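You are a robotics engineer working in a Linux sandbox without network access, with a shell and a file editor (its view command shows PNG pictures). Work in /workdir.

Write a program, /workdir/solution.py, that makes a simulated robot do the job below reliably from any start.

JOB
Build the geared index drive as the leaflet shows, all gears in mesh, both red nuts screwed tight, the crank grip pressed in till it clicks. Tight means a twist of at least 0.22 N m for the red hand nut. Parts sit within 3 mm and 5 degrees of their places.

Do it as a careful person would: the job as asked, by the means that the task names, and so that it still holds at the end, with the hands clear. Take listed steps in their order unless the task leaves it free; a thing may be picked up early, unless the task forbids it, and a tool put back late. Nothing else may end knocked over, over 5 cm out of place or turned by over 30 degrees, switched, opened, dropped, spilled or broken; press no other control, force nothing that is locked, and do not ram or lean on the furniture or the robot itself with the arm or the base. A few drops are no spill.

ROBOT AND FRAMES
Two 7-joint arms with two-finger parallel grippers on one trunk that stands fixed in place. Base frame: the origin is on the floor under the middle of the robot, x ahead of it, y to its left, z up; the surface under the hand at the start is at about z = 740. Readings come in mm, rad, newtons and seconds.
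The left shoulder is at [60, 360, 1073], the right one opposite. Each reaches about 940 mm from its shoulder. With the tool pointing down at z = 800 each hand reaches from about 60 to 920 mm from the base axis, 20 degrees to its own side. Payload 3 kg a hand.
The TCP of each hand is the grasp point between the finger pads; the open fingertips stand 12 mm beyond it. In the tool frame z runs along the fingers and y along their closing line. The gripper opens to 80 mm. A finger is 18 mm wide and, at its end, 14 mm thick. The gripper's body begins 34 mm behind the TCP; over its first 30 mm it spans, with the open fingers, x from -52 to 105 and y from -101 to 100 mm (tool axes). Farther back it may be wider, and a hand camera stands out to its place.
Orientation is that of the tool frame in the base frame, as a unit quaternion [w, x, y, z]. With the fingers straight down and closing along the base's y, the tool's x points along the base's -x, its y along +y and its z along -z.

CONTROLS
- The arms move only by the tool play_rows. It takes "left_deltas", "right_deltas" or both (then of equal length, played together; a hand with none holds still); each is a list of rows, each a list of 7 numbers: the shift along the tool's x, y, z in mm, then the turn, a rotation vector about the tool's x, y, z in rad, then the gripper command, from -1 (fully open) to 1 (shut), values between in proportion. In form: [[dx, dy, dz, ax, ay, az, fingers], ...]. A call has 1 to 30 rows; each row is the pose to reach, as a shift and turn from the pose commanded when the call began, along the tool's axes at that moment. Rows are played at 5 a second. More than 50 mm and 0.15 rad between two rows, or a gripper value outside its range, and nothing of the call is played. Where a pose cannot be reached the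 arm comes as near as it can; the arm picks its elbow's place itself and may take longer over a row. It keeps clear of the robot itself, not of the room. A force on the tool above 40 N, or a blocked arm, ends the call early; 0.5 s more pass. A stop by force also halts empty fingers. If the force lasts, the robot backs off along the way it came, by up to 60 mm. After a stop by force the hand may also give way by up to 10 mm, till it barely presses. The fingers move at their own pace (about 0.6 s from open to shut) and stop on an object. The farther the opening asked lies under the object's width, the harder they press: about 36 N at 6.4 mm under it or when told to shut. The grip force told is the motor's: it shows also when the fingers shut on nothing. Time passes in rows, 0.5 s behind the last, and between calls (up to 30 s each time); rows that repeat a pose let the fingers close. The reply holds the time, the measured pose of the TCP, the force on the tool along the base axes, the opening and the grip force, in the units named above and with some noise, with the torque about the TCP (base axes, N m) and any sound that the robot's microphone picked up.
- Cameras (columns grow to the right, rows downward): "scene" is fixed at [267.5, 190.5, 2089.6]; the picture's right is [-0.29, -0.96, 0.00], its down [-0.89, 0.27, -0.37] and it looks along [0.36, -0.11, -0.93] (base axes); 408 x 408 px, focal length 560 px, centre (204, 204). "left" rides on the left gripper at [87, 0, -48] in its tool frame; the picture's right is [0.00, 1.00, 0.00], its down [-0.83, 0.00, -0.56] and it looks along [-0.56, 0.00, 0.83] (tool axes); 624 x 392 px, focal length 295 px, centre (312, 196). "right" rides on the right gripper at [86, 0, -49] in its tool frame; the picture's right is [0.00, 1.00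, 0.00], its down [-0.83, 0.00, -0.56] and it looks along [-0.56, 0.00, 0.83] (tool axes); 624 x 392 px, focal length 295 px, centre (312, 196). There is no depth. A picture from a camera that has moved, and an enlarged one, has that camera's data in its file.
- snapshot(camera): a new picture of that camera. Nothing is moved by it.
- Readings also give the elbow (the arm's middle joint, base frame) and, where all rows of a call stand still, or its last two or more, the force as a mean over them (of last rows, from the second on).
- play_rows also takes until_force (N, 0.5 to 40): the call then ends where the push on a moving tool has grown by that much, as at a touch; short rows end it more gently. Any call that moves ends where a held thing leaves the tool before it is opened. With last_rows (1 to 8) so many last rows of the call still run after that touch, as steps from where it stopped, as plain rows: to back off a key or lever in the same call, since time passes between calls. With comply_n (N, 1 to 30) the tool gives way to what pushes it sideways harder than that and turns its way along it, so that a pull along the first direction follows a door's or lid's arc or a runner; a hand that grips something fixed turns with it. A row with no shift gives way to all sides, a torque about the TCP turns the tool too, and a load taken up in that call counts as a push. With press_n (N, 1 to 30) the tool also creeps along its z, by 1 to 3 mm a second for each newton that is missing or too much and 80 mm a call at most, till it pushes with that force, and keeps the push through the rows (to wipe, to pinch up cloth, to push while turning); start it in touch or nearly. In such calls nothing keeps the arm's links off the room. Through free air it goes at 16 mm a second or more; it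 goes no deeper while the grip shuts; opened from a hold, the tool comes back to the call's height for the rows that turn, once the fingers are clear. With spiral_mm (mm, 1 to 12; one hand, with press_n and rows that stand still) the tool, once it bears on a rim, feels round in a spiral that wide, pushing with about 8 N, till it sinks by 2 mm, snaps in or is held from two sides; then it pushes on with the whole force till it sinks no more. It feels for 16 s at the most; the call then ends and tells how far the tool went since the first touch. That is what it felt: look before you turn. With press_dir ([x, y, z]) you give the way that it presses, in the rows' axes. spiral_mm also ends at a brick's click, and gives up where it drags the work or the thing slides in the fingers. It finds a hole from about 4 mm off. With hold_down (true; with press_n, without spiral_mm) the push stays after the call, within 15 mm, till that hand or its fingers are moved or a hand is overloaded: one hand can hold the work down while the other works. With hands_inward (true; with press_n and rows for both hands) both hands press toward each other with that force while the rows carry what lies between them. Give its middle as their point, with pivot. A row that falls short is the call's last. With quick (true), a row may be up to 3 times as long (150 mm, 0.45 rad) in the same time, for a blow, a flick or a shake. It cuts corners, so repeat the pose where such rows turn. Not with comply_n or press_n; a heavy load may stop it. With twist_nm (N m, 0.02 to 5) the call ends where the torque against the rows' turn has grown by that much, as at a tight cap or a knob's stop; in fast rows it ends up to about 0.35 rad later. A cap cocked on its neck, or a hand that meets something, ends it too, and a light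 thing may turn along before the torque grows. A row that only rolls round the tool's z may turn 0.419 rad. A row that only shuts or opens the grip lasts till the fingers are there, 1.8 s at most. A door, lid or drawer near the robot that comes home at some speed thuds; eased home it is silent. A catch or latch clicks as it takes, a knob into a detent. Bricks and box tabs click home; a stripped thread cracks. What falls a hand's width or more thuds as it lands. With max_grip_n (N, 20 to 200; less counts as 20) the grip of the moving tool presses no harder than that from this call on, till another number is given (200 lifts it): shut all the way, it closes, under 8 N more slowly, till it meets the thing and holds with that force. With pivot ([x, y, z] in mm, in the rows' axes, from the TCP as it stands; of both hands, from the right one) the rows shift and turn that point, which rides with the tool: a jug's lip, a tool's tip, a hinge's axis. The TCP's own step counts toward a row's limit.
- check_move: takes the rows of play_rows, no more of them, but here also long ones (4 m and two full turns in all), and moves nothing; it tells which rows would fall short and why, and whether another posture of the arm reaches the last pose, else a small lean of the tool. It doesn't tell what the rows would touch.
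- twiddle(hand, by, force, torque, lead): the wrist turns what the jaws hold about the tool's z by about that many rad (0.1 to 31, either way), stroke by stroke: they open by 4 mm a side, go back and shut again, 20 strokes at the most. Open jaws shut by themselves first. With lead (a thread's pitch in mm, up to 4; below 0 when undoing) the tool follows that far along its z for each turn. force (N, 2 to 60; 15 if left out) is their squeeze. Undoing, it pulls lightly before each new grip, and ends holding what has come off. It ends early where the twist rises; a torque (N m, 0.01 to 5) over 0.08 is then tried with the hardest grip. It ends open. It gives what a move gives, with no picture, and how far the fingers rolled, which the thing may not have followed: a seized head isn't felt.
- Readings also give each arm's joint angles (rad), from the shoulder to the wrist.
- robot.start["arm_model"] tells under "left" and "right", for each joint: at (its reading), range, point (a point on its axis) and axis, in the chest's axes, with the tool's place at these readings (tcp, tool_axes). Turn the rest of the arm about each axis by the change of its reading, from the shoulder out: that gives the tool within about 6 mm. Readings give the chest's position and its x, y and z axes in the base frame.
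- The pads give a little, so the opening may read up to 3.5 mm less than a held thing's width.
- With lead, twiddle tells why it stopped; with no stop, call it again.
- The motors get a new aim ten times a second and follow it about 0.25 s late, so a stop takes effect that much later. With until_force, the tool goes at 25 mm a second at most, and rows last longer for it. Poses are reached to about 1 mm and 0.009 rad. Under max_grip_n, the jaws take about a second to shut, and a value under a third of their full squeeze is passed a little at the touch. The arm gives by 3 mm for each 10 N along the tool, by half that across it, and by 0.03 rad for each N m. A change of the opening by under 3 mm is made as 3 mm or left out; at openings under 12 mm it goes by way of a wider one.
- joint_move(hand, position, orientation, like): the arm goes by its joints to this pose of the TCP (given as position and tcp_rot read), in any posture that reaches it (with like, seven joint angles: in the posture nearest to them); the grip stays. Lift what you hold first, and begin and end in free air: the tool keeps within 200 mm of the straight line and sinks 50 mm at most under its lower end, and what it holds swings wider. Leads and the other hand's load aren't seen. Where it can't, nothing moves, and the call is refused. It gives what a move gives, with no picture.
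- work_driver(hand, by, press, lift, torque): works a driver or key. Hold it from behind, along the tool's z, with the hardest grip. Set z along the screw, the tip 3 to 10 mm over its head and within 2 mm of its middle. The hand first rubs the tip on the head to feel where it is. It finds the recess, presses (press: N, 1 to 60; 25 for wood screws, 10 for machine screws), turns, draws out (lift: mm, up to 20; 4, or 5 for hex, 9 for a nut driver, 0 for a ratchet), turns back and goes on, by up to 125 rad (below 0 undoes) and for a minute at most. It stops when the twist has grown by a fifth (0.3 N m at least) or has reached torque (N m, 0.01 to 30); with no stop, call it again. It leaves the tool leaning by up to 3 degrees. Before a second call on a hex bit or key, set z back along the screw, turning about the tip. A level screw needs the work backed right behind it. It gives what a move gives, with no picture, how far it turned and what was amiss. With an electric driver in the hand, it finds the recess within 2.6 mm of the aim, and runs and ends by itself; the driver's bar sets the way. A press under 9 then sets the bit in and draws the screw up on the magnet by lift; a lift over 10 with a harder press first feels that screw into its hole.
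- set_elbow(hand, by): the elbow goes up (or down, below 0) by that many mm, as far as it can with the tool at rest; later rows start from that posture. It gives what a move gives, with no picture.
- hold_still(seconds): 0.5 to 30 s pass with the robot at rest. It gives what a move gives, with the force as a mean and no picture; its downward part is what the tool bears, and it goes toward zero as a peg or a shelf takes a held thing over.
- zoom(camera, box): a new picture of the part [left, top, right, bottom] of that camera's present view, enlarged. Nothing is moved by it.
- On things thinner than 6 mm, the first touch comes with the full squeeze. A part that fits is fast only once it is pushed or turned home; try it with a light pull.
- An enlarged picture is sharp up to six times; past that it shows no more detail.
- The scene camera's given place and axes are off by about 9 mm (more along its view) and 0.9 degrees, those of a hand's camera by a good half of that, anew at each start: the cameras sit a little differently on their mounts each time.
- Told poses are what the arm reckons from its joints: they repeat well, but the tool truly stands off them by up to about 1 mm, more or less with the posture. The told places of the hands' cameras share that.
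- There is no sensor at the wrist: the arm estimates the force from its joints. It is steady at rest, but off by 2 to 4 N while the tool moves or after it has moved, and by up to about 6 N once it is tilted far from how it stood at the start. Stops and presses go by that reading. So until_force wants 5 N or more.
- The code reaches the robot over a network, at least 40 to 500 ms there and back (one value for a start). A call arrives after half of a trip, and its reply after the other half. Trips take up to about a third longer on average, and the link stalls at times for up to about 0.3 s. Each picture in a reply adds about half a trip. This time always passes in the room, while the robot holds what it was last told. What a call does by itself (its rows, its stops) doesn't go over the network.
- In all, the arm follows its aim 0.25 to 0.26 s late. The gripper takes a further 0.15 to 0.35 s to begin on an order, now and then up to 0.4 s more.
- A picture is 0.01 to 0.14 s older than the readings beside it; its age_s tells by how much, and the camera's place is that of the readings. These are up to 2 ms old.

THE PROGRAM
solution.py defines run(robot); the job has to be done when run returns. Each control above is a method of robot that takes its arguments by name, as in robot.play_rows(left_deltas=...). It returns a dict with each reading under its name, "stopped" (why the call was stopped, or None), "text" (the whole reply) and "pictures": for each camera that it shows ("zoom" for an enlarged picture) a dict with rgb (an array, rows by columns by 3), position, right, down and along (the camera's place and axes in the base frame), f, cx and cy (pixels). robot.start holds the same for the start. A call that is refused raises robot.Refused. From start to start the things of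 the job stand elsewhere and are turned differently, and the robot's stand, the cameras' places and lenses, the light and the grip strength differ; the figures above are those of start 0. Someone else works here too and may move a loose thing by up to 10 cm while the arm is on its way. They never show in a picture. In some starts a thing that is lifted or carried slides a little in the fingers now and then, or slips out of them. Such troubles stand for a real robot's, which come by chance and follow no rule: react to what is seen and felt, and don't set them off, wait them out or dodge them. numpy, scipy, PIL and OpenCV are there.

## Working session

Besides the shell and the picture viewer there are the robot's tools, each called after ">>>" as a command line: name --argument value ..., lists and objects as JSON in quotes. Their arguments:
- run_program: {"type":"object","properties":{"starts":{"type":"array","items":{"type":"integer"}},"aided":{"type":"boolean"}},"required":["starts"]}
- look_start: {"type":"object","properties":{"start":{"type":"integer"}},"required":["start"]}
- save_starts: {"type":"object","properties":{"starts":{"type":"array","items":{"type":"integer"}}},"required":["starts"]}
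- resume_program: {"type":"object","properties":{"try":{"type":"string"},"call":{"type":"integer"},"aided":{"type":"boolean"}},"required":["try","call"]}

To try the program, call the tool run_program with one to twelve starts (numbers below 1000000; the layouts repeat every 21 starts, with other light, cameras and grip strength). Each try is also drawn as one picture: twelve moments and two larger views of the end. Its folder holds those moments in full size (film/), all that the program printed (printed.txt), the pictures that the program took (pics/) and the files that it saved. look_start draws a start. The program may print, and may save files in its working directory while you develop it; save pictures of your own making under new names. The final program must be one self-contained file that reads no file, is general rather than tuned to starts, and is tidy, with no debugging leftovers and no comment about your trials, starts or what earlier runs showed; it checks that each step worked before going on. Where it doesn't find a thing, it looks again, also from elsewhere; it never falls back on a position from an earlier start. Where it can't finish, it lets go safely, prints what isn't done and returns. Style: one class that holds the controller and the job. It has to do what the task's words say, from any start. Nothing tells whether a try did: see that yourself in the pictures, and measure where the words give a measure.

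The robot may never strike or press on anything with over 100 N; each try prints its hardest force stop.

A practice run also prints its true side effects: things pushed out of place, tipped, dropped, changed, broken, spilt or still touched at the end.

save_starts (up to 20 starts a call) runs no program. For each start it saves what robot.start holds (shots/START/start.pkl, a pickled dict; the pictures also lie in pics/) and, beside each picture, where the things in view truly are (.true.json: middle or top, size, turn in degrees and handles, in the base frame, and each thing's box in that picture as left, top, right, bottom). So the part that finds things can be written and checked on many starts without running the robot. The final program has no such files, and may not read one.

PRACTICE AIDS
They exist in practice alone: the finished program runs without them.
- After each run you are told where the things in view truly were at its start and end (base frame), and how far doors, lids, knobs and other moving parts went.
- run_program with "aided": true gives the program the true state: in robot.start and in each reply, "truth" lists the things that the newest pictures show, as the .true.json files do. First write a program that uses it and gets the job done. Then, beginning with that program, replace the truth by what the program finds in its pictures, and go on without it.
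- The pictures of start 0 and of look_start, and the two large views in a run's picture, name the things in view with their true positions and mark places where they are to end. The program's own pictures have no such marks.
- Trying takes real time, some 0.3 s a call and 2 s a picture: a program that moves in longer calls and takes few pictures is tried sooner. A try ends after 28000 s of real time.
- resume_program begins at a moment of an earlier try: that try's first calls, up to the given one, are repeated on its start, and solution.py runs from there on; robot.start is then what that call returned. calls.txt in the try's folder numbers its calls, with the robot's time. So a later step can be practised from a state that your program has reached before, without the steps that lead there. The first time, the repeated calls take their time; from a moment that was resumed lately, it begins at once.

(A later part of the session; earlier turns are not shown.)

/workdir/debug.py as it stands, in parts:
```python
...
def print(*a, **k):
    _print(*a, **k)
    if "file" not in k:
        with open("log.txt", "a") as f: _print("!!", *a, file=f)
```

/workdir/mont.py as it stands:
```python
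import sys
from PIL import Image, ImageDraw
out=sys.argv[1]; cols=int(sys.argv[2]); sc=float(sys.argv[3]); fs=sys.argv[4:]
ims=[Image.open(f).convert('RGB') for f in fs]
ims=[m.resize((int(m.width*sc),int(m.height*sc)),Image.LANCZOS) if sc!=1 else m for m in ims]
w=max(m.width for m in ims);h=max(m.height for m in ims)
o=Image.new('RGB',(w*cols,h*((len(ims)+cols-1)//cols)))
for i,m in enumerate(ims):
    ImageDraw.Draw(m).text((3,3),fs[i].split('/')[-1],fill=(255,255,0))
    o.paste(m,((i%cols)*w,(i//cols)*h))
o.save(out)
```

```bash
cd /workdir && sed -n '421,$p' job.py; cat debug.py main_dev.py build.py devtools.py
```

```text
    def search(self, part):
        """Look all over the bench, from several places, for a part whose place isn't known."""
        for hand, x, y, yaw in (("left", -70, 0, 0), ("left", -70, 290, 0), ("left", 60, 280, 0), ("left", 50, 60, 0),
                                ("right", -70, -300, 0), ("right", 50, -280, 0), ("left", -190, 0, 0),
                                ("left", 0, 100, -2.6), ("left", -50, 400, 1.0), ("right", -50, -400, -1.0)):
            view = self.view_from(hand, x, y, 215, yaw)
            for level in dict.fromkeys((self.usual_level(part.sort), self.bench_level(), self.base[2, 3])):
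                self.spot(part.sort, [view], level)
                if part.pose is not None:
                    return
        raise RuntimeError(f"the {part.sort.name} wasn't found")

    def relocate(self, hand, part):
        """Measure a loose part from close by."""
        views = self.screened([self.look(hand, apply(part.pose, part.sort.cloud))], part)
        pose, share = fit_any_turn(views, part.sort, part.pose, (3, 3, 1, 0, 0, 0.05), (5, 3, 1.5, 0.8, 0.6))
        self.note("relocate", part.sort.name, share, pose, views=views, sort=part.sort)  #DBG
        if share < 0.5:
            part.pose = None
            raise RuntimeError(f"the {part.sort.name} isn't where it was seen")
        part.pose = pose

    def measure_hold(self, hand):
        """Measure how the part sits between the fingers."""
        part = self.held(hand)
        around = np.vstack([apply(self.tool(hand) @ frame((0, 0, z)) @ part.pose, part.sort.cloud) for z in (0, 4)])
        views = self.screened([self.look(hand, around)], part)
        tool = views[0].tool
        pads = frame((0, 0, 6))
        spread = (2, 0.7, 2, 0.01, 0.06, 0.04 if part.sort.folds else 0.001)
        best = None
        slides = [(0, 0, 0)] + [(x, z, a) for a in (0, 0.2, -0.2) for z in (0, 5) for x in (0, 5, -5)][1:]
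        for x, z, angle in slides:
            guess = pads @ frame((x, 0, z), (0, angle, 0)) @ inverse(pads) @ part.pose

            def model(change, view=None):
                return tool @ pads @ frame(change[:3], change[3:]) @ inverse(pads) @ guess

            change, share = fit_edges(views, part.sort.solids, model, spread, (3, 2, 1, 0.6, 0.4))
            if best is None or share > best[0] + 0.02:
                best = share, inverse(tool) @ model(change)
            if best[0] > 0.7:
                break
        self.note("hold", part.sort.name, best[0], tool @ best[1], "moved", best[1][:3, 3] - part.pose[:3, 3], np.degrees(turn_of(best[1] @ inverse(part.pose))), "width", self.opening(hand), views=views, sort=part.sort)  #DBG
        if best[0] < 0.4:
            raise RuntimeError(f"the {part.sort.name} doesn't show clearly in the fingers")
        part.pose = best[1]

    def measure_base(self, hand, points):
        """Measure the base anew with this hand, most finely round the given world points."""
        views = self.screened([self.look(hand), self.look(hand, points)], BASE)
        pose, share = fit_pose(views, BASE, self.base, (2, 2, 1, 0.001, 0.001, 0.005), (4, 2.5, 1.5, 1, 0.7))
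        self.note("base", share, pose, views=views[::-1], sort=BASE)  #DBG
        if share < 0.5:
            raise RuntimeError("the base doesn't show clearly")
        self.base = flat(*(apply(pose, apply(inverse(self.base), points.mean(0)))
                           - apply(flat(0, 0, 0, yaw_of(pose)), apply(inverse(self.base), points.mean(0)))), yaw_of(pose))
        return views

    def measure_fitted(self, part, views, sink=0.3):
        """Measure a part on the base; returns the share of its edges that showed."""
        self.screened(views, part)
        pose, share = fit_any_turn(views, part.sort, self.pose_of(part), (0.5, 0.5, sink, 0, 0, 0.05), (3, 2, 1, 0.6))
        self.note("fitted", part.sort.name, share, pose, "local", inverse(self.base) @ pose, views=views[::-1], sort=part.sort)  #DBG
        if share > 0.45:
            part.pose = inverse(self.base) @ pose
        return share

    # ------------------------------------------------------------ planning

    def seats(self, part):
        """The world poses that count as this part's place; its turn suits the gear or square that it meets."""
        sort, mate = part.sort, part.mate
        seat = flat(*part.pin[:2], part.level)
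        if sort is CRANK_GEAR:
            seat = seat @ flat(0, 0, 0, np.pi / 12 - 2 * wrap(yaw_of(mate.pose), MIDDLE_GEAR.pitch))
        elif sort is INDEX_GEAR:
            seat = seat @ flat(0, 0, 0, np.pi / 30 - 0.4 * wrap(yaw_of(mate.pose), PINION.pitch))
        elif sort is PINION:
            seat = flat(*mate.pose[:2, 3], part.level, yaw_of(mate.pose))
        elif sort is ARM:
            outward = np.radians(195)
            seat = flat(*mate.pose[:2, 3], part.level, outward + wrap(yaw_of(mate.pose) - outward, np.pi / 2))
            seat = seat @ flat(13, 0, 0)
        elif sort is GRIP:
            seat = flat(*apply(mate.pose, (17, 0, 0))[:2], part.level, yaw_of(mate.pose))
        return [self.base @ seat @ flat(0, 0, 0, a) for a in np.arange(0, 6.28, 2 * np.pi / (sort.folds or 24))]

    @staticmethod
    def entry(part):
        """How far over its place a part is when it first meets what it goes onto."""
        return {"pinion": 32, "crank arm": 12, "crank grip": 10}.get(part.sort.name, part.pin[2] - part.level)

    def strain(self, hand, tool, gap):
        """How awkward a pose is: little room, a stretched arm, a wound-up wrist."""
        return (max(0, 8 - gap) ** 2 / 4 + max(0, 30 - self.spare_reach(hand, tool)) ** 2 / 60
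                + abs(self.roll(hand, tool)[0]))

    def pickups(self, part, pose, hands=SIDE, tilts=(0, 12, 22, 32)):
        """Every workable grasp of the part at this pose, the easiest first."""
        cloud, own = self.obstacles(part), apply(pose, part.sort.cloud)
        cloud = cloud[norm(cloud[:, :2] - pose[:2, 3]) < 260 + part.sort.radius]
        options = []
        for hand, (rank, way), tilt in product(hands, enumerate(part.sort.grasps), {s * t for t in tilts for s in (1, -1)}):
            for angle, spot in product(way.angles, way.spots):
                hold = hold_pose(way, angle, spot, np.radians(tilt))
                tool = pose @ hold
                if not self.reaches(hand, tool):
                    continue
                for play in (14, 7):
                    opening = way.width + play
                    gap = min(self.hand_gap(tool, opening, cloud), box_gap(own, tool, hand_boxes(opening)[4:]))
                    if gap > 3.5:
                        break
                if gap > 1.5:
                    cost = self.strain(hand, tool, gap) + abs(tilt) / 3 + 2 * rank + abs(spot) / 20 + (14 - play) / 4
                    options.append(SimpleNamespace(hand=hand, hold=hold, way=way, opening=opening, tilt=tilt, spot=spot,
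                                                   cost=cost))
        return sorted(options, key=lambda option: option.cost)

    def best_seat(self, part, hand, hold, width, cloud):
        """The easiest way to fit a part held like this: (cost, seat, how far short of it the hand must stop)."""
        options = []
        for seat in self.seats(part):
            tool = seat @ hold
            if not self.reaches(hand, tool, 12):
                continue
            for short in range(0, 33, 4) if part.sort.name in SLEEVES else (0,):
                gap = self.hand_gap(raised(tool, short), width + 8, cloud)
                if gap > 2.5:
                    options.append((self.strain(hand, tool, gap) + short / 3, seat, short))
                    break
        return min(options, key=lambda option: option[0], default=None)

    def direct_plan(self, part, pose):
        """The best grasp at this pose from which the part can go straight to its place, if there is one."""
        cloud, best, known = self.obstacles(part), None, {}
        cloud = cloud[norm(cloud[:, :2] - self.base[:2, 3]) < 330]
        for option in self.pickups(part, pose, tilts=(0,) if part.sort.name in ("nut", "crank grip", "bridge") else (0, 12)):
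            if best and option.cost > best[0]:
                break
            if option.spot:
                continue
            key = option.hand, option.tilt, option.way.width, round(wrap(heading(option.hold) + 0.01, 2 * np.pi / (part.sort.folds or 24)), 2)
            if key not in known:
                known[key] = self.best_seat(part, option.hand, option.hold, option.way.width, cloud)
            if known[key] and (best is None or option.cost + known[key][0] < best[0]):
                best = option.cost + known[key][0], option
        return best

    def rest_for(self, part, hand, hold, opening):
        """A free pose on the bench where the hand can put the part, and from where it can be fitted."""
        cloud, options = self.obstacles(part), []
        low = cloud[cloud[:, 2] < self.bench_level() + 60]
        spots = sorted(product(range(-230, 80, 25), range(-300, 400, 40)), key=lambda s: np.hypot(s[0] + 160, s[1] + 50))
        for x, y in spots:
            at = self.base[:2, 3] + (x, y)
            if norm(low[:, :2] - at).min() < 35 or cv2.pointPolygonTest(self.bench, tuple(map(float, at)), True) < 35:
                continue
            poses = []
            for yaw in np.radians(np.arange(0, 360, 15)):
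                pose = flat(*at, self.bench_level(), yaw + yaw_of(self.base))
                tool = pose @ hold
                if self.reaches(hand, tool, 20) and box_gap(low, pose, bounds(part.sort)) > 18:
                    gap = self.hand_gap(tool, opening, cloud)
                    if gap > 2:
                        poses.append((self.strain(hand, tool, gap), pose))
            for cost, pose in sorted(poses, key=lambda p: p[0])[:6:2]:
                plan = self.direct_plan(part, pose)
                if plan:
                    options.append((cost + plan[0], pose))
            if len(options) >= 3:
                break
        if not options:
            raise RuntimeError(f"no free place to put the {part.sort.name}")
        return min(options, key=lambda option: option[0])[1]

    # ------------------------------------------------------------ handling

    def pick(self, part, option):
        """Look at the part from just over it, take it, and lift it clear."""
        hand = option.hand
        self.take_turn(hand)
        self.jaw[hand] = float(option.opening)
        over = 28 + max(0, part.sort.height - option.way.floor - 10)
        self.travel(hand, raised(part.pose @ option.hold, over))
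        seen = part.pose
        self.relocate(hand, part)
        if norm(part.pose[:2, 3] - seen[:2, 3]) > 6 or abs(wrap(yaw_of(part.pose) - yaw_of(seen), 2 * np.pi / (part.sort.folds or 1))) > 0.15:
            raise RuntimeError(f"the {part.sort.name} has moved")
        part.pose = part.pose @ flat(0, 0, 0, wrap(yaw_of(seen) - yaw_of(part.pose)) - wrap(yaw_of(seen) - yaw_of(part.pose), 2 * np.pi / (part.sort.folds or 1)))
        goal = part.pose @ option.hold
        self.move(hand, raised(goal, over - 8), 15)
        self.move(hand, goal, 5, until_force=9)
        if self.tool(hand)[2, 3] > goal[2, 3] + 2.5:
            part.pose = None
            self.rise(hand, over)
            raise RuntimeError(f"the fingers met something over the {part.sort.name}")
        self.settle(hand, goal)
        self.set_jaws(hand, 0)
        self.note("gripped", self.opening(hand), self.state[f"{hand}_finger_force"], self.state[f"{hand}_contact_force"])  #DBG
        if not -5 < self.opening(hand) - option.way.width < 3:
            part.pose = None
            self.set_jaws(hand, option.opening)
            self.rise(hand, over)
            raise RuntimeError(f"the grasp of the {part.sort.name} failed")
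        part.pose, part.hand = inverse(self.tool(hand)) @ part.pose, hand
        self.rise(hand, 30, 8)

    def let_go(self, hand, fitted=False, lift=35):
        part = self.held(hand)
        pose = self.pose_of(part)
        part.pose, part.hand, part.fitted = inverse(self.base) @ pose if fitted else pose, None, fitted
        self.set_jaws(hand, self.opening(hand) + 10)
        self.rise(hand, lift, 10)

    def put_down(self, hand):
        """Stand the held part on a free piece of the bench, to be taken again in a better way."""
        part = self.held(hand)
        rest = self.rest_for(part, hand, inverse(part.pose), self.opening(hand) + 10)
        self.note("rest", rest)  #DBG
        self.travel(hand, raised(rest @ inverse(part.pose), 30))
        self.measure_hold(hand)
        goal = rest @ inverse(part.pose)
        self.move(hand, raised(goal, 10), 10)
        self.move(hand, raised(goal, -1), 2, until_force=7)
        if self.tool(hand)[2, 3] > goal[2, 3] + 3:
            self.rise(hand, 30)
            self.leaflet = np.vstack([self.leaflet, apply(rest, part.sort.cloud)])
            raise RuntimeError("something lies where the part was to be put")
        self.let_go(hand)
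        part.pose = flat(*part.pose[:2, 3], self.bench_level(), yaw_of(part.pose))

    def drag_bridge(self, part):
        """The bridge lies beyond a grasp's reach: draw it nearer with the fingertips on its top."""
        options = []
        for hand, end in product(SIDE, (1, -1)):
            start = part.pose @ flat(112 * end, 0, BRIDGE.height)
            outward = end * part.pose[:3, 0]
            for tilt, flip in product((20, 28, 36), (0, np.pi)):
                tool = start @ tool_pose((0, 0, 0), flip + np.pi / 2, -np.radians(tilt)) @ frame((9, 0, -FINGERTIP))
                if self.reaches(hand, tool) and SIDE[hand] * outward[1] > 0:
                    options.append((tilt / 3 + self.strain(hand, tool, 8), hand, tool, end))
        _, hand, tool, end = min(options, key=lambda o: o[0])
        hold = inverse(part.pose) @ tool
        self.take_turn(hand)
        self.jaw[hand] = 0.0
        self.travel(hand, raised(tool, 30))
        self.relocate(hand, part)
        tool = part.pose @ hold
        self.move(hand, raised(tool, 8), 15)
        self.move(hand, raised(tool, -4), 2, until_force=6)
        start = self.tool(hand)
        steps = [inverse(start) @ frame((-0.35 * t, SIDE[hand] * t, 0)) @ start for t in np.linspace(6, 150, 25)]
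        reply = self.play(hand, steps, press_n=9, press_dir=[float(v) for v in -start[2, :3]])
        self.note("drag", reply["text"])  #DBG
        self.rise(hand, 40)
        part.pose = None

    def fetch(self, part):
        """Get the part into the hand that will fit it, by way of the bench if need be."""
        for _ in range(5):
            if part.pose is None:
                self.search(part)
            plan = self.direct_plan(part, part.pose)
            if plan:
                self.note("direct", part.sort.name, plan[0], plan[1].hand, plan[1].tilt, np.degrees(heading(part.pose @ plan[1].hold)))  #DBG
                self.pick(part, plan[1])
                return part.hand
            options = self.pickups(part, part.pose)
            if options:
                self.note("ferry", part.sort.name, options[0].cost, options[0].hand, options[0].tilt, options[0].spot, np.degrees(heading(part.pose @ options[0].hold)))  #DBG
                self.pick(part, options[0])
                self.put_down(part.hand)
            elif part.sort is BRIDGE:
                self.drag_bridge(part)
            else:
                break
        raise RuntimeError(f"the {part.sort.name} can't be taken where it lies")

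    def marks(self, part):
        """World points on what the part goes onto."""
        if part.sort.name in ("pinion", "crank arm", "crank grip"):
            mate = part.mate
            ring = mate.sort.solids[-1].holes[1] if part.sort is GRIP else mate.sort.solids[-1].outline
            return apply(self.pose_of(mate), np.c_[1.3 * (ring - ring.mean(0)) + ring.mean(0), np.full(4, mate.sort.height + 0.5)])
        x, y, top = MIDDLE_AXLE if part.sort is BRIDGE else part.pin
        return apply(self.base, [(x + dx, y + dy, top - dz) for dx, dy in circle(6)[::8] for dz in (0, 10)])

    def sight(self, hand, part, over):
        """From near the pose over, where the held part doesn't hide it, measure the place that it goes to."""
        marks, cloud, options = self.marks(part), self.obstacles(), []
        for back, side, up in product((0, 25, 50, 75), (0, 40, -40, 75, -75), (20, 45)):
            tool = flat(*apply(flat(0, 0, 0, heading(over)), (back, side, up))) @ over
            if self.reaches(hand, tool, 15) and self.gap(hand, tool, cloud) > 10:
                camera = self.screened([self.camera_at(hand, tool)], BASE)[0]
                options.append((norm(np.array([back, side, up])) / 400 - in_sight(camera, marks, 15).mean(), tool))
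        if not options:
            raise RuntimeError("no place to look from")
        self.travel(hand, min(options, key=lambda option: option[0])[1])
        views = self.measure_base(hand, marks)
        if part.mate and self.measure_fitted(part.mate, views) < 0.45:
            raise RuntimeError(f"the {part.mate.sort.name} doesn't show clearly")

    def aim(self, hand, part):
        """Where the tool must be with the held part in its place, and how far short of that it must stop."""
        best = self.best_seat(part, hand, inverse(part.pose), self.opening(hand), self.obstacles())
        if best is None:
            raise RuntimeError(f"the {part.sort.name} can't be fitted as it is held")
        return best[1] @ inverse(part.pose), best[2]

    def height_over(self, hand, goal):
        return self.tool(hand)[2, 3] - goal[2, 3]

    def insert(self, hand, part):
        """Line the held part up over its place and lower it as far as it goes."""
        entry = self.entry(part)
        clear = max(entry, 76 - part.level if part.sort.radius > 40 else 0)
        self.sight(hand, part, raised(self.aim(hand, part)[0], clear))
        self.travel(hand, raised(self.aim(hand, part)[0], clear + 17))
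        self.measure_hold(hand)
        goal, short = self.aim(hand, part)
        self.move(hand, raised(goal, clear + 8), 15)
        self.move(hand, raised(goal, entry + 3), 8)
        self.settle(hand, raised(goal, entry + 3))
        self.note("lined up", self.tool(hand)[:3, 3] - goal[:3, 3], np.degrees(turn_of(self.tool(hand) @ inverse(goal))), "short", short)  #DBG
        depth = self.height_over(hand, goal) - (short or -1)
        stopped = self.rise(hand, -depth, 2.5, until_force=9)
        self.note("lowered", self.tool(hand)[:3, 3] - goal[:3, 3], stopped, self.state[f"{hand}_contact_force"], self.state[f"{hand}_moment"])  #DBG
        return goal, short

    def inspect(self, hand, part):
        """See that a part just let go of has come to rest in its place."""
        part.pose = flat(*part.pose[:2, 3], part.level, yaw_of(part.pose))
        views = [self.look(hand, apply(self.pose_of(part), part.sort.cloud))]
        share = self.measure_fitted(part, views, 2)
        if share < 0.45 or abs(part.pose[2, 3] - part.level) > 1.8:
            raise RuntimeError(f"the {part.sort.name} isn't seated")
        part.pose[2, 3] = part.level

    def fit(self, part):
        hand = part.hand or self.fetch(part)
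        goal, short = self.insert(hand, part)
        if part.sort is NUT:
            self.screw(hand, part, goal)
        elif part.sort is GRIP:
            self.press(hand, part, goal)
        else:
            if self.height_over(hand, goal) > short + 1.5:
                self.rise(hand, self.entry(part) + 25 - self.height_over(hand, goal), 8)
                raise RuntimeError(f"the {part.sort.name} didn't go down")
            self.let_go(hand, True, max(35, self.entry(part) - short))
        self.inspect(hand, part)

    def screw(self, hand, part, goal):
        raise SystemExit

    def press(self, hand, part, goal):
        raise SystemExit

    def build(self, first=0, last=99):
        for part in self.parts[first:last]:
            for attempt in range(3):
                try:
                    self.fit(part)
                    self.checkpoint(part)  #DBG
                    break
                except RuntimeError as trouble:
                    print(f"{part.sort.name}: {trouble}")
                    if part.fitted:
                        return
            else:
                return
import pickle, time, base64, zlib, traceback
np.set_printoptions(suppress=True, precision=2, linewidth=250)
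def _fmt(a):
    if isinstance(a, np.ndarray) and a.shape == (4, 4):
        return f"<{a[0,3]:.1f} {a[1,3]:.1f} {a[2,3]:.1f} yaw {np.degrees(yaw_of(a)):.1f} lean {np.degrees(lean_of(a)):.1f}>"
    if isinstance(a, (float, np.floating)): return f"{a:.2f}"
    return str(a).replace("np.float64", "").replace("np.float32", "").replace("array", "")
class Dev(Builder):
    count = 0; calls = 0; t0 = time.time(); out = []
    def note(self, *a, views=None, sort=None):
        tag = ""
        if views:
            Dev.count += 1
            pose = next(x for x in a if isinstance(x, np.ndarray) and x.shape == (4, 4))
            v = views[0]; img = v.image.clip(0, 255).astype(np.uint8).copy()
            for p in visible_edges(v, sort.solids, pose)[1]:
                cv2.circle(img, tuple(int(t) for t in np.round(p * 16)), 10, (255, 0, 255), -1, cv2.LINE_AA, 4)
            tag = f"o{Dev.count:03d}"
            cv2.imwrite(f"{tag}_{a[0]}_{sort.name.replace(' ', '_')}.jpg", img[..., ::-1])
            pickle.dump(dict(tag=a[0], sort=sort.name, pose=pose, views=[dict(image=cv2.imencode('.png', w.image.clip(0,255).round().astype(np.uint8))[1], told=w.told, pose=w.pose, f=w.f, centre=w.centre, size=w.size, tool=w.tool) for w in views],
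                             width=dict(left=self.opening('left'), right=self.opening('right')), state=self.dump()), open(f"{tag}.pkl", "wb"))
        self.log(f"[{self.robot.n} {self.state['clock']:.0f}s]", tag, *map(_fmt, a))
    def log(self, *a):
        with open("log.txt", "a") as f: print(*a, file=f)
    def dump(self):
        ps = [dict((k, v) for k, v in vars(p).items() if k not in ("sort", "mate", "pin", "level")) for p in self.parts + [self.board]]
        return dict(parts=ps, n=self.robot.n, **{k: getattr(self, k) for k in KEEP})
    def checkpoint(self, part):
        i = -1 if part is None else [p is part for p in self.parts].index(True)
        pickle.dump(self.dump(), open(f"ck{i + 1:02d}.pkl", "wb"))
        self.note("CHECKPOINT", i + 1, f"real {time.time() - Dev.t0:.0f}s")
    def restore(self, d):
        for k in KEEP:
            if k in d: setattr(self, k, d[k])
        for p, q in zip(self.parts + [self.board], d["parts"]): vars(p).update(q)
KEEP = ("jaw", "mount", "lens", "base", "bench", "leaflet", "arms")
class Counter:
    def __init__(s, robot): s.r = robot; s.n = 0; s.start = robot.start; s.Refused = robot.Refused
    def __getattr__(s, k):
        f = getattr(s.r, k)
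        def g(**kw):
            s.n += 1
            r = f(**kw)
            extra = [l for l in r["text"].split("\n") if not l.startswith(("clock", "left_", "right_", "chest", "left joints", "right joints", "taken")) and "f, cx and cy" not in l]
            if extra or r["stopped"]:
                with open("log.txt", "a") as o: print(f"   <{s.n} {k}>", r["stopped"], extra, file=o)
            return r
        return g
_print = print
def print(*a, **k):
    _print(*a, **k)
    if "file" not in k:
        with open("log.txt", "a") as f: _print("!!", *a, file=f)
def run(robot):
    b = Dev(Counter(robot))
    try:
        b.survey(); b.checkpoint(None)
        b.build(0, 9)
    except Exception:
        print(traceback.format_exc())
import sys,os,pickle,base64,zlib
# build.py [final] | build.py [ckpt.pkl]
final=len(sys.argv)>1 and sys.argv[1]=='final'
src=''.join(open(f).read() for f in ('vis.py','parts.py','job.py'))
clean=''.join(l for l in src.splitlines(True) if '#DBG' not in l)
open('lib.py','w').write(src)
if final: src=clean
else:
    src+='\n\n'+open('debug.py').read()
    if len(sys.argv)>1:
        b=open(sys.argv[1],'rb').read(); print('resume at call',pickle.loads(b)['n'])
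        src+=f"\nCK = pickle.loads(zlib.decompress(base64.b64decode({base64.b64encode(zlib.compress(b))!r})))\n"
    else: src+="\nCK = None\n"
    src+=open('main_dev.py').read()
open('solution.py','w').write(src)
from lib import *
import pickle
from PIL import Image
np.set_printoptions(suppress=True,precision=3,linewidth=200)
def overlay(view,solids,pose,sc=1,img=None,col=(255,0,255)):
    if img is None:
        img=cv2.resize(view.image.clip(0,255).astype(np.uint8),None,fx=sc,fy=sc,interpolation=cv2.INTER_CUBIC)
    _,px,n=visible_edges(view,solids,pose)
    for p in (px+.5)*sc-.5:
        cv2.circle(img,tuple(np.round(p*16).astype(int)),10,col,-1,cv2.LINE_AA,4)
    return img
def montage(ims,cols,fn):
    w=max(m.shape[1] for m in ims);h=max(m.shape[0] for m in ims)
    o=np.zeros((h*((len(ims)+cols-1)//cols),w*cols,3),np.uint8)
    for k,m in enumerate(ims): o[(k//cols)*h:(k//cols)*h+m.shape[0],(k%cols)*w:(k%cols)*w+m.shape[1]]=m
    Image.fromarray(o).save(fn)
def back(view,px,z):
    d=view.pose[:3,:3]@np.r_[(np.array(px)-view.centre)/view.f,1]; o=view.pose[:3,3]
    return o+d*(z-o[2])/d[2]
```

View /workdir/start0/pics/000_scene.png

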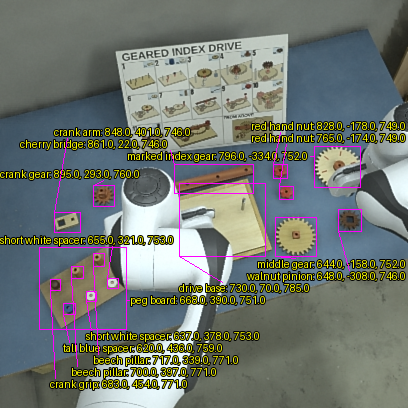

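```bash
cd /workdir && ls runs runs/006_start0 | head -120; head -20 runs/006_start0/calls.txt; tail -5 runs/006_start0/calls.txt; cat runs/006_start0/log.txt | cut -c1-260 | tail -60
```

```text
runs:
001_start0
003_start0
004_start0
005_start0
006_start0

runs/006_start0:
calls.txt
ck00.pkl
ck01.pkl
ck02.pkl
ck03.pkl
ck04.pkl
ck05.pkl
ck06.pkl
ck07.pkl
ck08.pkl
ck09.pkl
film
film.png
log.txt
o001.pkl
o001_relocate_white_spacer.jpg
o002.pkl
o002_base_base.jpg
o003.pkl
o003_hold_white_spacer.jpg
o004.pkl
o004_fitted_white_spacer.jpg
o005.pkl
o005_relocate_white_spacer.jpg
o006.pkl
o006_base_base.jpg
o007.pkl
o007_hold_white_spacer.jpg
o008.pkl
o008_fitted_white_spacer.jpg
o009.pkl
o009_relocate_blue_spacer.jpg
o010.pkl
o010_base_base.jpg
o011.pkl
o011_hold_blue_spacer.jpg
o012.pkl
o012_fitted_blue_spacer.jpg
o013.pkl
o013_relocate_middle_gear.jpg
o014.pkl
o014_base_base.jpg
o015.pkl
o015_hold_middle_gear.jpg
o016.pkl
o016_fitted_middle_gear.jpg
o017.pkl
o017_relocate_crank_gear.jpg
o018.pkl
o018_hold_crank_gear.jpg
o019.pkl
o019_relocate_crank_gear.jpg
o020.pkl
o020_base_base.jpg
o021.pkl
o021_fitted_middle_gear.jpg
o022.pkl
o022_hold_crank_gear.jpg
o023.pkl
o023_fitted_crank_gear.jpg
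o024.pkl
o024_relocate_pinion.jpg
o025.pkl
o025_hold_pinion.jpg
o026.pkl
o026_relocate_pinion.jpg
o027.pkl
o027_base_base.jpg
o028.pkl
o028_fitted_middle_gear.jpg
o029.pkl
o029_hold_pinion.jpg
o030.pkl
o030_fitted_pinion.jpg
o031.pkl
o031_relocate_index_gear.jpg
o032.pkl
o032_base_base.jpg
o033.pkl
o033_fitted_pinion.jpg
o034.pkl
o034_hold_index_gear.jpg
o035.pkl
o035_fitted_index_gear.jpg
o036.pkl
o036_relocate_pillar.jpg
o037.pkl
o037_base_base.jpg
o038.pkl
o038_hold_pillar.jpg
o039.pkl
o039_fitted_pillar.jpg
o040.pkl
o040_relocate_pillar.jpg
o041.pkl
o041_base_base.jpg
o042.pkl
o042_hold_pillar.jpg
o043.pkl
o043_fitted_pillar.jpg
pics
printed.txt
solution.py
1 2.2 s play_rows
2 3.5 s play_rows
3 3.8 s snapshot
4 8.5 s play_rows
5 8.7 s snapshot
6 14.7 s play_rows
7 14.9 s snapshot
8 20.6 s play_rows
9 20.8 s snapshot
10 26.9 s play_rows
11 30.4 s play_rows
12 30.6 s snapshot
13 32.9 s play_rows
14 33.1 s snapshot
15 36.0 s play_rows
16 36.3 s snapshot
17 41.0 s play_rows
18 41.2 s snapshot
19 44.3 s play_rows
20 44.6 s snapshot
310 480.4 s play_rows
311 482.9 s play_rows
312 484.2 s play_rows
313 486.6 s play_rows
314 486.8 s zoom
[151 257s] o016 fitted middle gear 0.75 <749.1 114.5 765.3 yaw 0.2 lean 0.0> local <-45.2 19.9 9.0 yaw 90.3 lean 0.0>
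[151 257s]  CHECKPOINT 4 real 345s
[151 257s]  ferry crank gear 7.40 left 22 0 -8.21
[153 261s] o017 relocate crank gear 0.90 <894.3 292.5 739.0 yaw 82.0 lean 0.0>
[160 269s]  gripped 17.30 36.70 [1.1, 0.5, -1.8]
[161 271s]  rest <574.1 9.4 738.4 yaw 74.8 lean 0.0>
[164 278s] o018 hold crank gear 0.85 <573.6 8.2 768.4 yaw 75.4 lean 0.6> moved [-0.2  -1.01  0.22] [ 0.38  0.52 -0.19] width 17.30
[168 285s]  direct crank gear 0.90 left 0 -15.20
[170 287s] o019 relocate crank gear 0.87 <573.0 9.4 739.3 yaw 74.9 lean 0.0>
[177 295s]  gripped 17.30 36.20 [0.6, 0.6, -0.5]
[181 301s] o020 base 0.83 <729.1 69.7 756.7 yaw -90.1 lean 0.0>
[181 301s] o021 fitted middle gear 0.81 <749.4 114.5 764.8 yaw 0.1 lean 0.0> local <-44.9 20.2 8.1 yaw 90.1 lean 0.0>
[183 303s] o022 hold crank gear 0.69 <686.3 150.3 817.4 yaw 104.1 lean 0.7> moved [-0.24 -0.34  0.78] [-0.02  0.2   0.24] width 17.30
[189 311s]  lined up [-0.49  0.54 38.72] [ 0.4   0.14 -0.1 ] short 0
[190 315s]  lowered [ 0.11  0.14 -0.08] None [-0.3, 1.1, 3.1] [-0.18, 0.04, 0.13]
[193 318s] o023 fitted crank gear 0.85 <686.6 151.0 765.1 yaw 104.8 lean 0.0> local <-81.3 -42.6 8.3 yaw -165.2 lean 0.0>
[193 318s]  CHECKPOINT 5 real 425s
[193 318s]  ferry pinion 3.70 right 0 0 -4.35
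[196 323s] o024 relocate pinion 0.97 <647.0 -308.0 739.5 yaw 70.6 lean 0.0>
[203 332s]  gripped 52.80 36.50 [-0.3, -0.2, -0.5]
[204 333s]  rest <574.1 9.7 738.7 yaw 104.9 lean 0.0>
[206 337s] o025 hold pinion 0.92 <575.0 10.2 768.0 yaw 104.6 lean 0.1> moved [0.01 0.54 0.3 ] [-0.    0.24 -0.  ] width 52.80
[210 343s]  direct pinion 6.82 left 0 -29.83
[213 349s] o026 relocate pinion 0.96 <575.1 9.0 739.2 yaw 104.8 lean 0.0>
[220 358s]  gripped 52.80 36.00 [1.2, 1.1, -0.2]
[224 363s] o027 base 0.71 <729.1 69.8 756.2 yaw -90.0 lean 0.0>
[224 363s] o028 fitted middle gear 0.68 <749.2 114.6 764.6 yaw 0.1 lean 0.0> local <-44.8 20.1 8.4 yaw 90.1 lean 0.0>
[226 365s] o029 hold pinion 0.92 <749.4 114.9 825.8 yaw 89.7 lean 0.3> moved [0.01 0.5  0.54] [-0.    0.18  0.2 ] width 52.80
[232 371s]  lined up [-0.75 -0.   34.76] [ 0.32  0.12 -0.21] short 0
[233 374s]  lowered [-0.35 -0.2   0.26] None [0.5, 0.6, 1.4] [0.0, 0.17, 0.04]
[236 377s] o030 fitted pinion 0.86 <749.1 114.0 776.9 yaw 90.1 lean 0.0> local <-44.2 19.9 20.7 yaw -179.9 lean 0.0>
[236 377s]  CHECKPOINT 6 real 495s
[236 377s]  direct index gear 4.44 right 12 1.80
[239 384s] o031 relocate index gear 0.91 <794.5 -333.7 739.5 yaw 31.7 lean 0.0>
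[246 393s]  gripped 29.30 35.80 [0.7, 0.9, 0.9]
[250 398s] o032 base 0.86 <729.1 70.5 756.8 yaw -90.2 lean 0.0>
[250 398s] o033 fitted pinion 0.71 <749.0 115.0 776.8 yaw 149.9 lean 0.0> local <-44.5 19.7 20.0 yaw -119.9 lean 0.0>
[252 400s] o034 hold index gear 0.80 <748.7 30.9 850.3 yaw 35.7 lean 0.2> moved [0.62 0.75 0.28] [ 0.03  0.19 -0.07] width 29.30
[257 406s]  lined up [-0.07  0.07 34.24] [-0.13 -0.07  0.01] short 0
[258 410s]  lowered [ 0.73  0.37 -0.26] None [0.9, 0.1, 2.0] [0.07, 0.02, 0.14]
[261 413s] o035 fitted index gear 0.87 <749.1 31.1 778.3 yaw 35.7 lean 0.0> local <39.4 20.1 21.5 yaw 125.9 lean 0.0>
[261 413s]  CHECKPOINT 7 real 542s
[261 413s]  direct pillar 1.14 left 0 -0.00
[264 418s] o036 relocate pillar 0.95 <716.8 339.0 748.4 yaw 0.0 lean 0.0>
[271 427s]  gripped 18.10 36.00 [1.6, -0.2, 0.6]
[275 430s] o037 base 0.79 <729.3 70.0 756.7 yaw -90.0 lean 0.1>
[277 432s] o038 hold pillar 0.86 <748.7 181.0 845.4 yaw -14.7 lean 0.8> moved [ 0.4  -0.13  0.31] [0.28 0.28 0.  ] width 18.10
[283 438s]  lined up [ 0.2   0.06 74.49] [-0.1   0.21  0.02] short 0
[285 446s]  lowered [ 0.2  -0.24 -0.01] None [-0.4, 2.0, 1.5] [-0.36, -0.16, 0.03]
[288 450s] o039 fitted pillar 0.93 <748.9 182.0 757.6 yaw -14.9 lean 0.0> local <-111.9 19.7 1.0 yaw 75.0 lean 0.0>
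[288 450s]  CHECKPOINT 8 real 602s
[288 450s]  direct pillar 6.07 left 12 -0.00
[290 452s] o040 relocate pillar 0.94 <699.4 395.8 748.1 yaw 0.0 lean 0.0>
[297 460s]  gripped 18.10 35.70 [1.0, 0.2, -0.2]
[301 467s] o041 base 0.90 <729.1 69.8 756.8 yaw -89.9 lean 0.1>
[303 469s] o042 hold pillar 0.87 <748.2 -49.6 845.2 yaw -89.6 lean 0.8> moved [-0.79 -0.05  0.61] [-0.68  0.26  0.  ] width 18.10
[309 475s]  lined up [-0.49  0.04 75.12] [-0.19 -0.32  0.13] short 0
[311 483s]  lowered [-0.79  0.04 -0.58] None [2.7, 0.6, 1.7] [-0.2, 0.16, -0.04]
[314 487s] o043 fitted pillar 0.93 <747.8 -48.5 757.3 yaw -89.8 lean 0.0> local <118.3 18.7 0.4 yaw 0.1 lean 0.0>
[314 487s]  CHECKPOINT 9 real 675s
```

```bash
cd /workdir && ls pics | head -80; ls runs/001_start0/pics runs/003_start0/pics runs/005_start0/pics | head -120; cat runs/006_start0/printed.txt | head -30
```

```text
a.png
b.png
hands.png
leaf.png
scenes.png
runs/001_start0/pics:
000_left.json
000_left.png
000_right.json
000_right.png
000_scene.json
000_scene.png
001_zoom.json
001_zoom.png
002_zoom.json
002_zoom.png
003_zoom.json
003_zoom.png
004_zoom.json
004_zoom.png
005_zoom.json
005_zoom.png

runs/003_start0/pics:
000_left.json
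000_left.png
000_right.json
000_right.png
000_scene.json
000_scene.png
004_left.json
004_left.png
016_zoom.json
016_zoom.png
017_zoom.json
017_zoom.png
018_zoom.json
018_zoom.png
019_zoom.json
019_zoom.png
021_right.json
021_right.png
022_zoom.json
022_zoom.png
023_zoom.json
023_zoom.png
025_zoom.json
025_zoom.png
026_zoom.json
026_zoom.png
028_left.json
028_left.png
029_zoom.json
029_zoom.png
030_zoom.json
030_zoom.png

runs/005_start0/pics:
000_left.json
000_left.png
000_right.json
000_right.png
000_scene.json
000_scene.png
006_right.json
006_right.png
007_zoom.json
007_zoom.png
010_right.json
010_right.png
011_zoom.json
011_zoom.png
013_zoom.json
013_zoom.png
016_right.json
016_right.png
017_zoom.json
017_zoom.png
030_right.json
030_right.png
031_zoom.json
031_zoom.png
```

```bash
cd /workdir && python3 mont.py pics/a.png 2 1 runs/003_start0/pics/016_zoom.png runs/003_start0/pics/017_zoom.png runs/003_start0/pics/018_zoom.png runs/003_start0/pics/019_zoom.png runs/005_start0/pics/031_zoom.png runs/005_start0/pics/030_right.png; python3 -c "
from PIL import Image
print(Image.open('pics/leaf.png').size, Image.open('pics/a.png').size)"
```

```text
(1632, 1632) (1248, 1176)
```

View /workdir/pics/a.png

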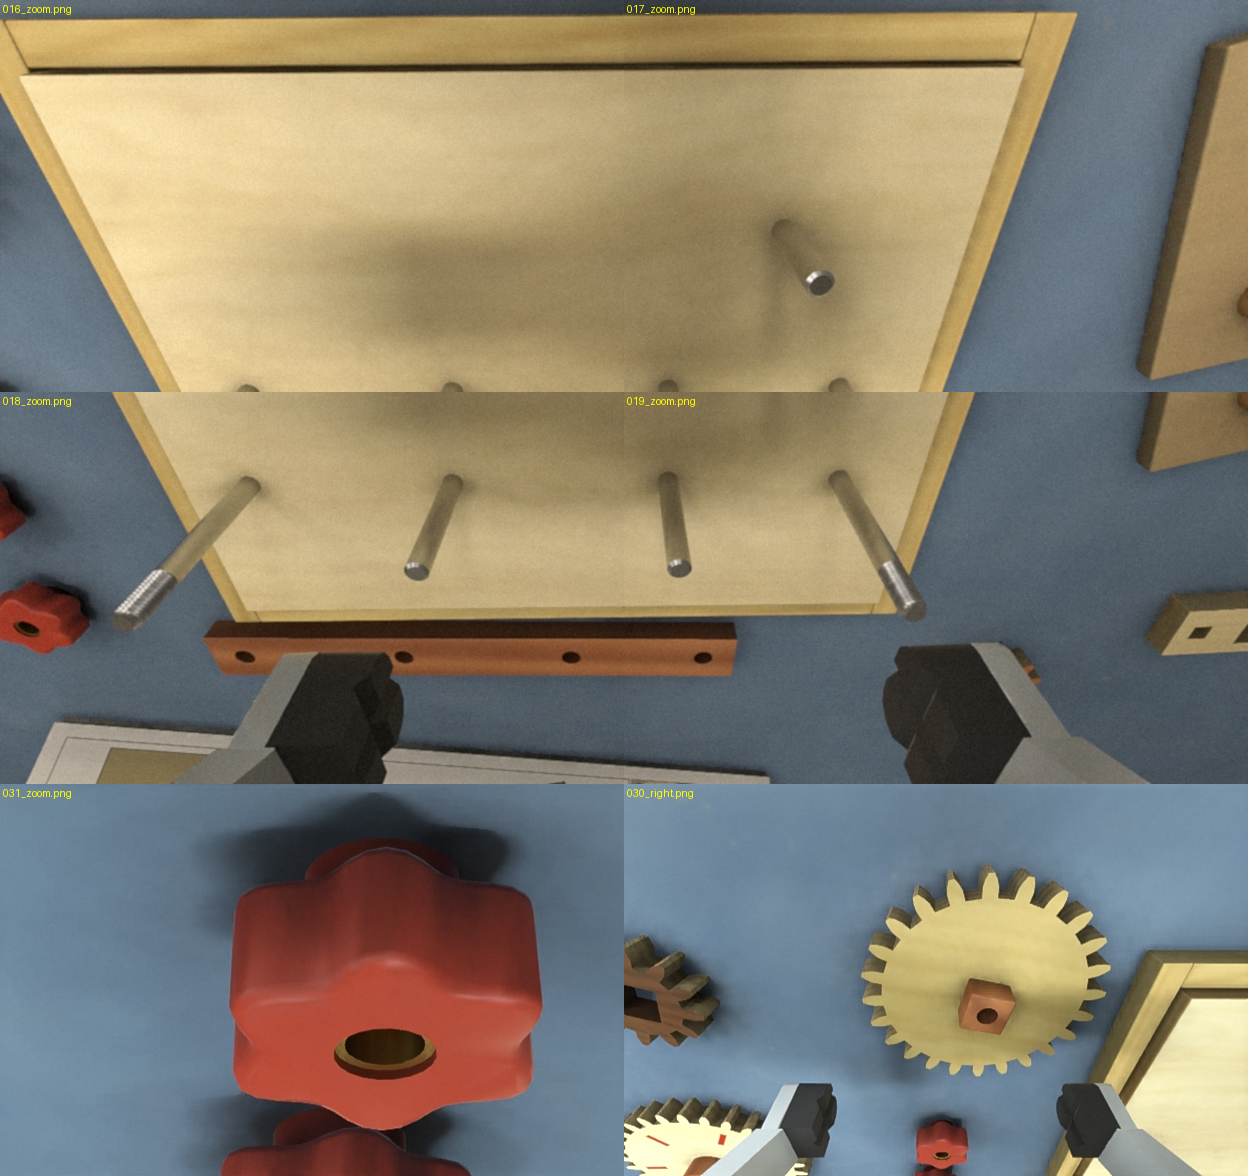

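```bash
cd /workdir && ls runs/006_start0/pics | tr '\n' ' ' | cut -c1-1500; python3 mont.py pics/a.png 2 1 runs/006_start0/o040_relocate_pillar.jpg runs/006_start0/o036_relocate_pillar.jpg runs/006_start0/o009_relocate_blue_spacer.jpg runs/006_start0/o041_base_base.jpg runs/003_start0/pics/028_left.png runs/003_start0/pics/029_zoom.png; cat shots/0/pics/000_scene.true.json | head -c 3000
```

```text
000_left.json 000_left.png 000_right.json 000_right.png 000_scene.json 000_scene.png 003_left.json 003_left.png 006_left.json 006_left.png 009_left.json 009_left.png 012_left.json 012_left.png 016_right.json 016_right.png 019_right.json 019_right.png 021_right.json 021_right.png 024_right.json 024_right.png 026_right.json 026_right.png 029_right.json 029_right.png 031_right.json 031_right.png 034_right.json 034_right.png 036_right.json 036_right.png 040_left.json 040_left.png 042_left.json 042_left.png 044_left.json 044_left.png 047_left.json 047_left.png 050_left.json 050_left.png 052_left.json 052_left.png 055_left.json 055_left.png 057_left.json 057_left.png 060_left.json 060_left.png 062_left.json 062_left.png 064_left.json 064_left.png 067_zoom.json 067_zoom.png 079_left.json 079_left.png 080_zoom.json 080_zoom.png 082_zoom.json 082_zoom.png 094_zoom.json 094_zoom.png 096_zoom.json 096_zoom.png 108_left.json 108_left.png 109_zoom.json 109_zoom.png 111_zoom.json 111_zoom.png 122_zoom.json 122_zoom.png 124_zoom.json 124_zoom.png 136_left.json 136_left.png 137_zoom.json 137_zoom.png 139_zoom.json 139_zoom.png 150_zoom.json 150_zoom.png 152_zoom.json 152_zoom.png 163_left.json 163_left.png 164_zoom.json 164_zoom.png 166_zoom.json 166_zoom.png 178_zoom.json 178_zoom.png 180_zoom.json 180_zoom.png 192_zoom.json 192_zoom.png 199_zoom.json 199_zoom.png 210_left.json 210_left.png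 211_zoom.json 211_zoom.png 213_zoom.json 213_zoom.png 224_zoom.json 224_zoom.png 227_zoom.json 227_zo
{"time_s": 0.0, "things": [{"name": "short white spacer", "centre": [655.0, 321.0, 753.0], "size": [24.0, 24.0, 8.0], "yaw": -73.0, "tilt": 0, "foot_top_z": [749.0, 757.0], "box": [107, 278, 118, 288]}, {"name": "short white spacer", "centre": [637.0, 378.0, 753.0], "size": [24.0, 24.0, 8.0], "yaw": -73.0, "tilt": 0, "foot_top_z": [749.0, 757.0], "box": [86, 291, 96, 301]}, {"name": "tall blue spacer", "centre": [620.0, 436.0, 759.0], "size": [24.0, 24.0, 21.0], "yaw": -73.0, "tilt": 0, "foot_top_z": [749.0, 770.0], "box": [63, 303, 75, 314]}, {"name": "middle gear", "centre": [644.0, -158.0, 752.0], "size": [103.0, 103.0, 24.0], "yaw": -103.0, "tilt": 0, "foot_top_z": [740.0, 764.0], "box": [275, 217, 316, 256]}, {"name": "crank gear", "centre": [895.0, 293.0, 760.0], "size": [55.0, 55.0, 40.0], "yaw": -98.0, "tilt": 0, "foot_top_z": [740.0, 780.0], "box": [93, 185, 114, 206]}, {"name": "walnut pinion", "centre": [648.0, -308.0, 746.0], "size": [55.0, 55.0, 12.0], "yaw": -109.0, "tilt": 0, "foot_top_z": [740.0, 752.0], "box": [338, 209, 361, 231]}, {"name": "marked index gear", "centre": [796.0, -334.0, 752.0], "size": [127.0, 127.0, 24.0], "yaw": -88.0, "tilt": 0, "foot_top_z": [740.0, 763.0], "box": [314, 146, 360, 187]}, {"name": "beech pillar", "centre": [717.0, 339.0, 771.0], "size": [20.0, 20.0, 45.0], "yaw": -73.0, "tilt": 0, "foot_top_z": [749.0, 794.0], "box": [93, 253, 104, 266]}, {"name": "beech pillar", "centre": [700.0, 397.0, 771.0], "size": [20.0, 20.0, 45.0], "yaw": -73.0, "tilt": 0, "foot_top_z": [749.0, 794.0], "box": [71, 266, 83, 278]}, {"name": "cherry bridge", "centre": [861.0, 22.0, 746.0], "size": [262.0, 28.0, 12.0], "yaw": -91.0, "tilt": 0, "foot_top_z":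 [740.0, 752.0], "box": [174, 164, 253, 193]}, {"name": "crank arm", "centre": [848.0, 401.0, 746.0], "size": [58.0, 32.0, 12.0], "yaw": -87.0, "tilt": 0, "foot_top_z": [740.0, 752.0], "box": [54, 212, 80, 232]}, {"name": "red hand nut", "centre": [765.0, -174.0, 749.0], "size": [36.0, 31.0, 19.0], "yaw": -60.0, "tilt": 0, "foot_top_z": [740.0, 759.0], "box": [279, 186, 293, 199]}, {"name": "red hand nut", "centre": [828.0, -178.0, 749.0], "size": [36.0, 31.0, 19.0], "yaw": -69.0, "tilt": 0, "foot_top_z": [740.0, 759.0], "box": [273, 164, 287, 178]}, {"name": "crank grip", "centre": [683.0, 454.0, 771.0], "size": [21.0, 21.0, 42.0], "yaw": -73.0, "tilt": 0, "foot_top_z": [750.0, 792.0], "box": [50, 279, 60, 290]}, {"name": "drive base", "centre": [730.0, 70.0, 785.0], "size": [290.0, 180.0, 90.0], "yaw": -90.0, "tilt": 0, "foot_top_z": [740.0, 830.0], "box": [179, 183, 265, 256]}, {"name": "peg board", "centre": [668.0, 390.0, 751.0], "size": [195.0, 125.0, 23.0], "yaw": -73.0, "tilt": 0, "foot_top_z": [740.0, 763.0], "box": [39, 247, 126, 329]}]}
```

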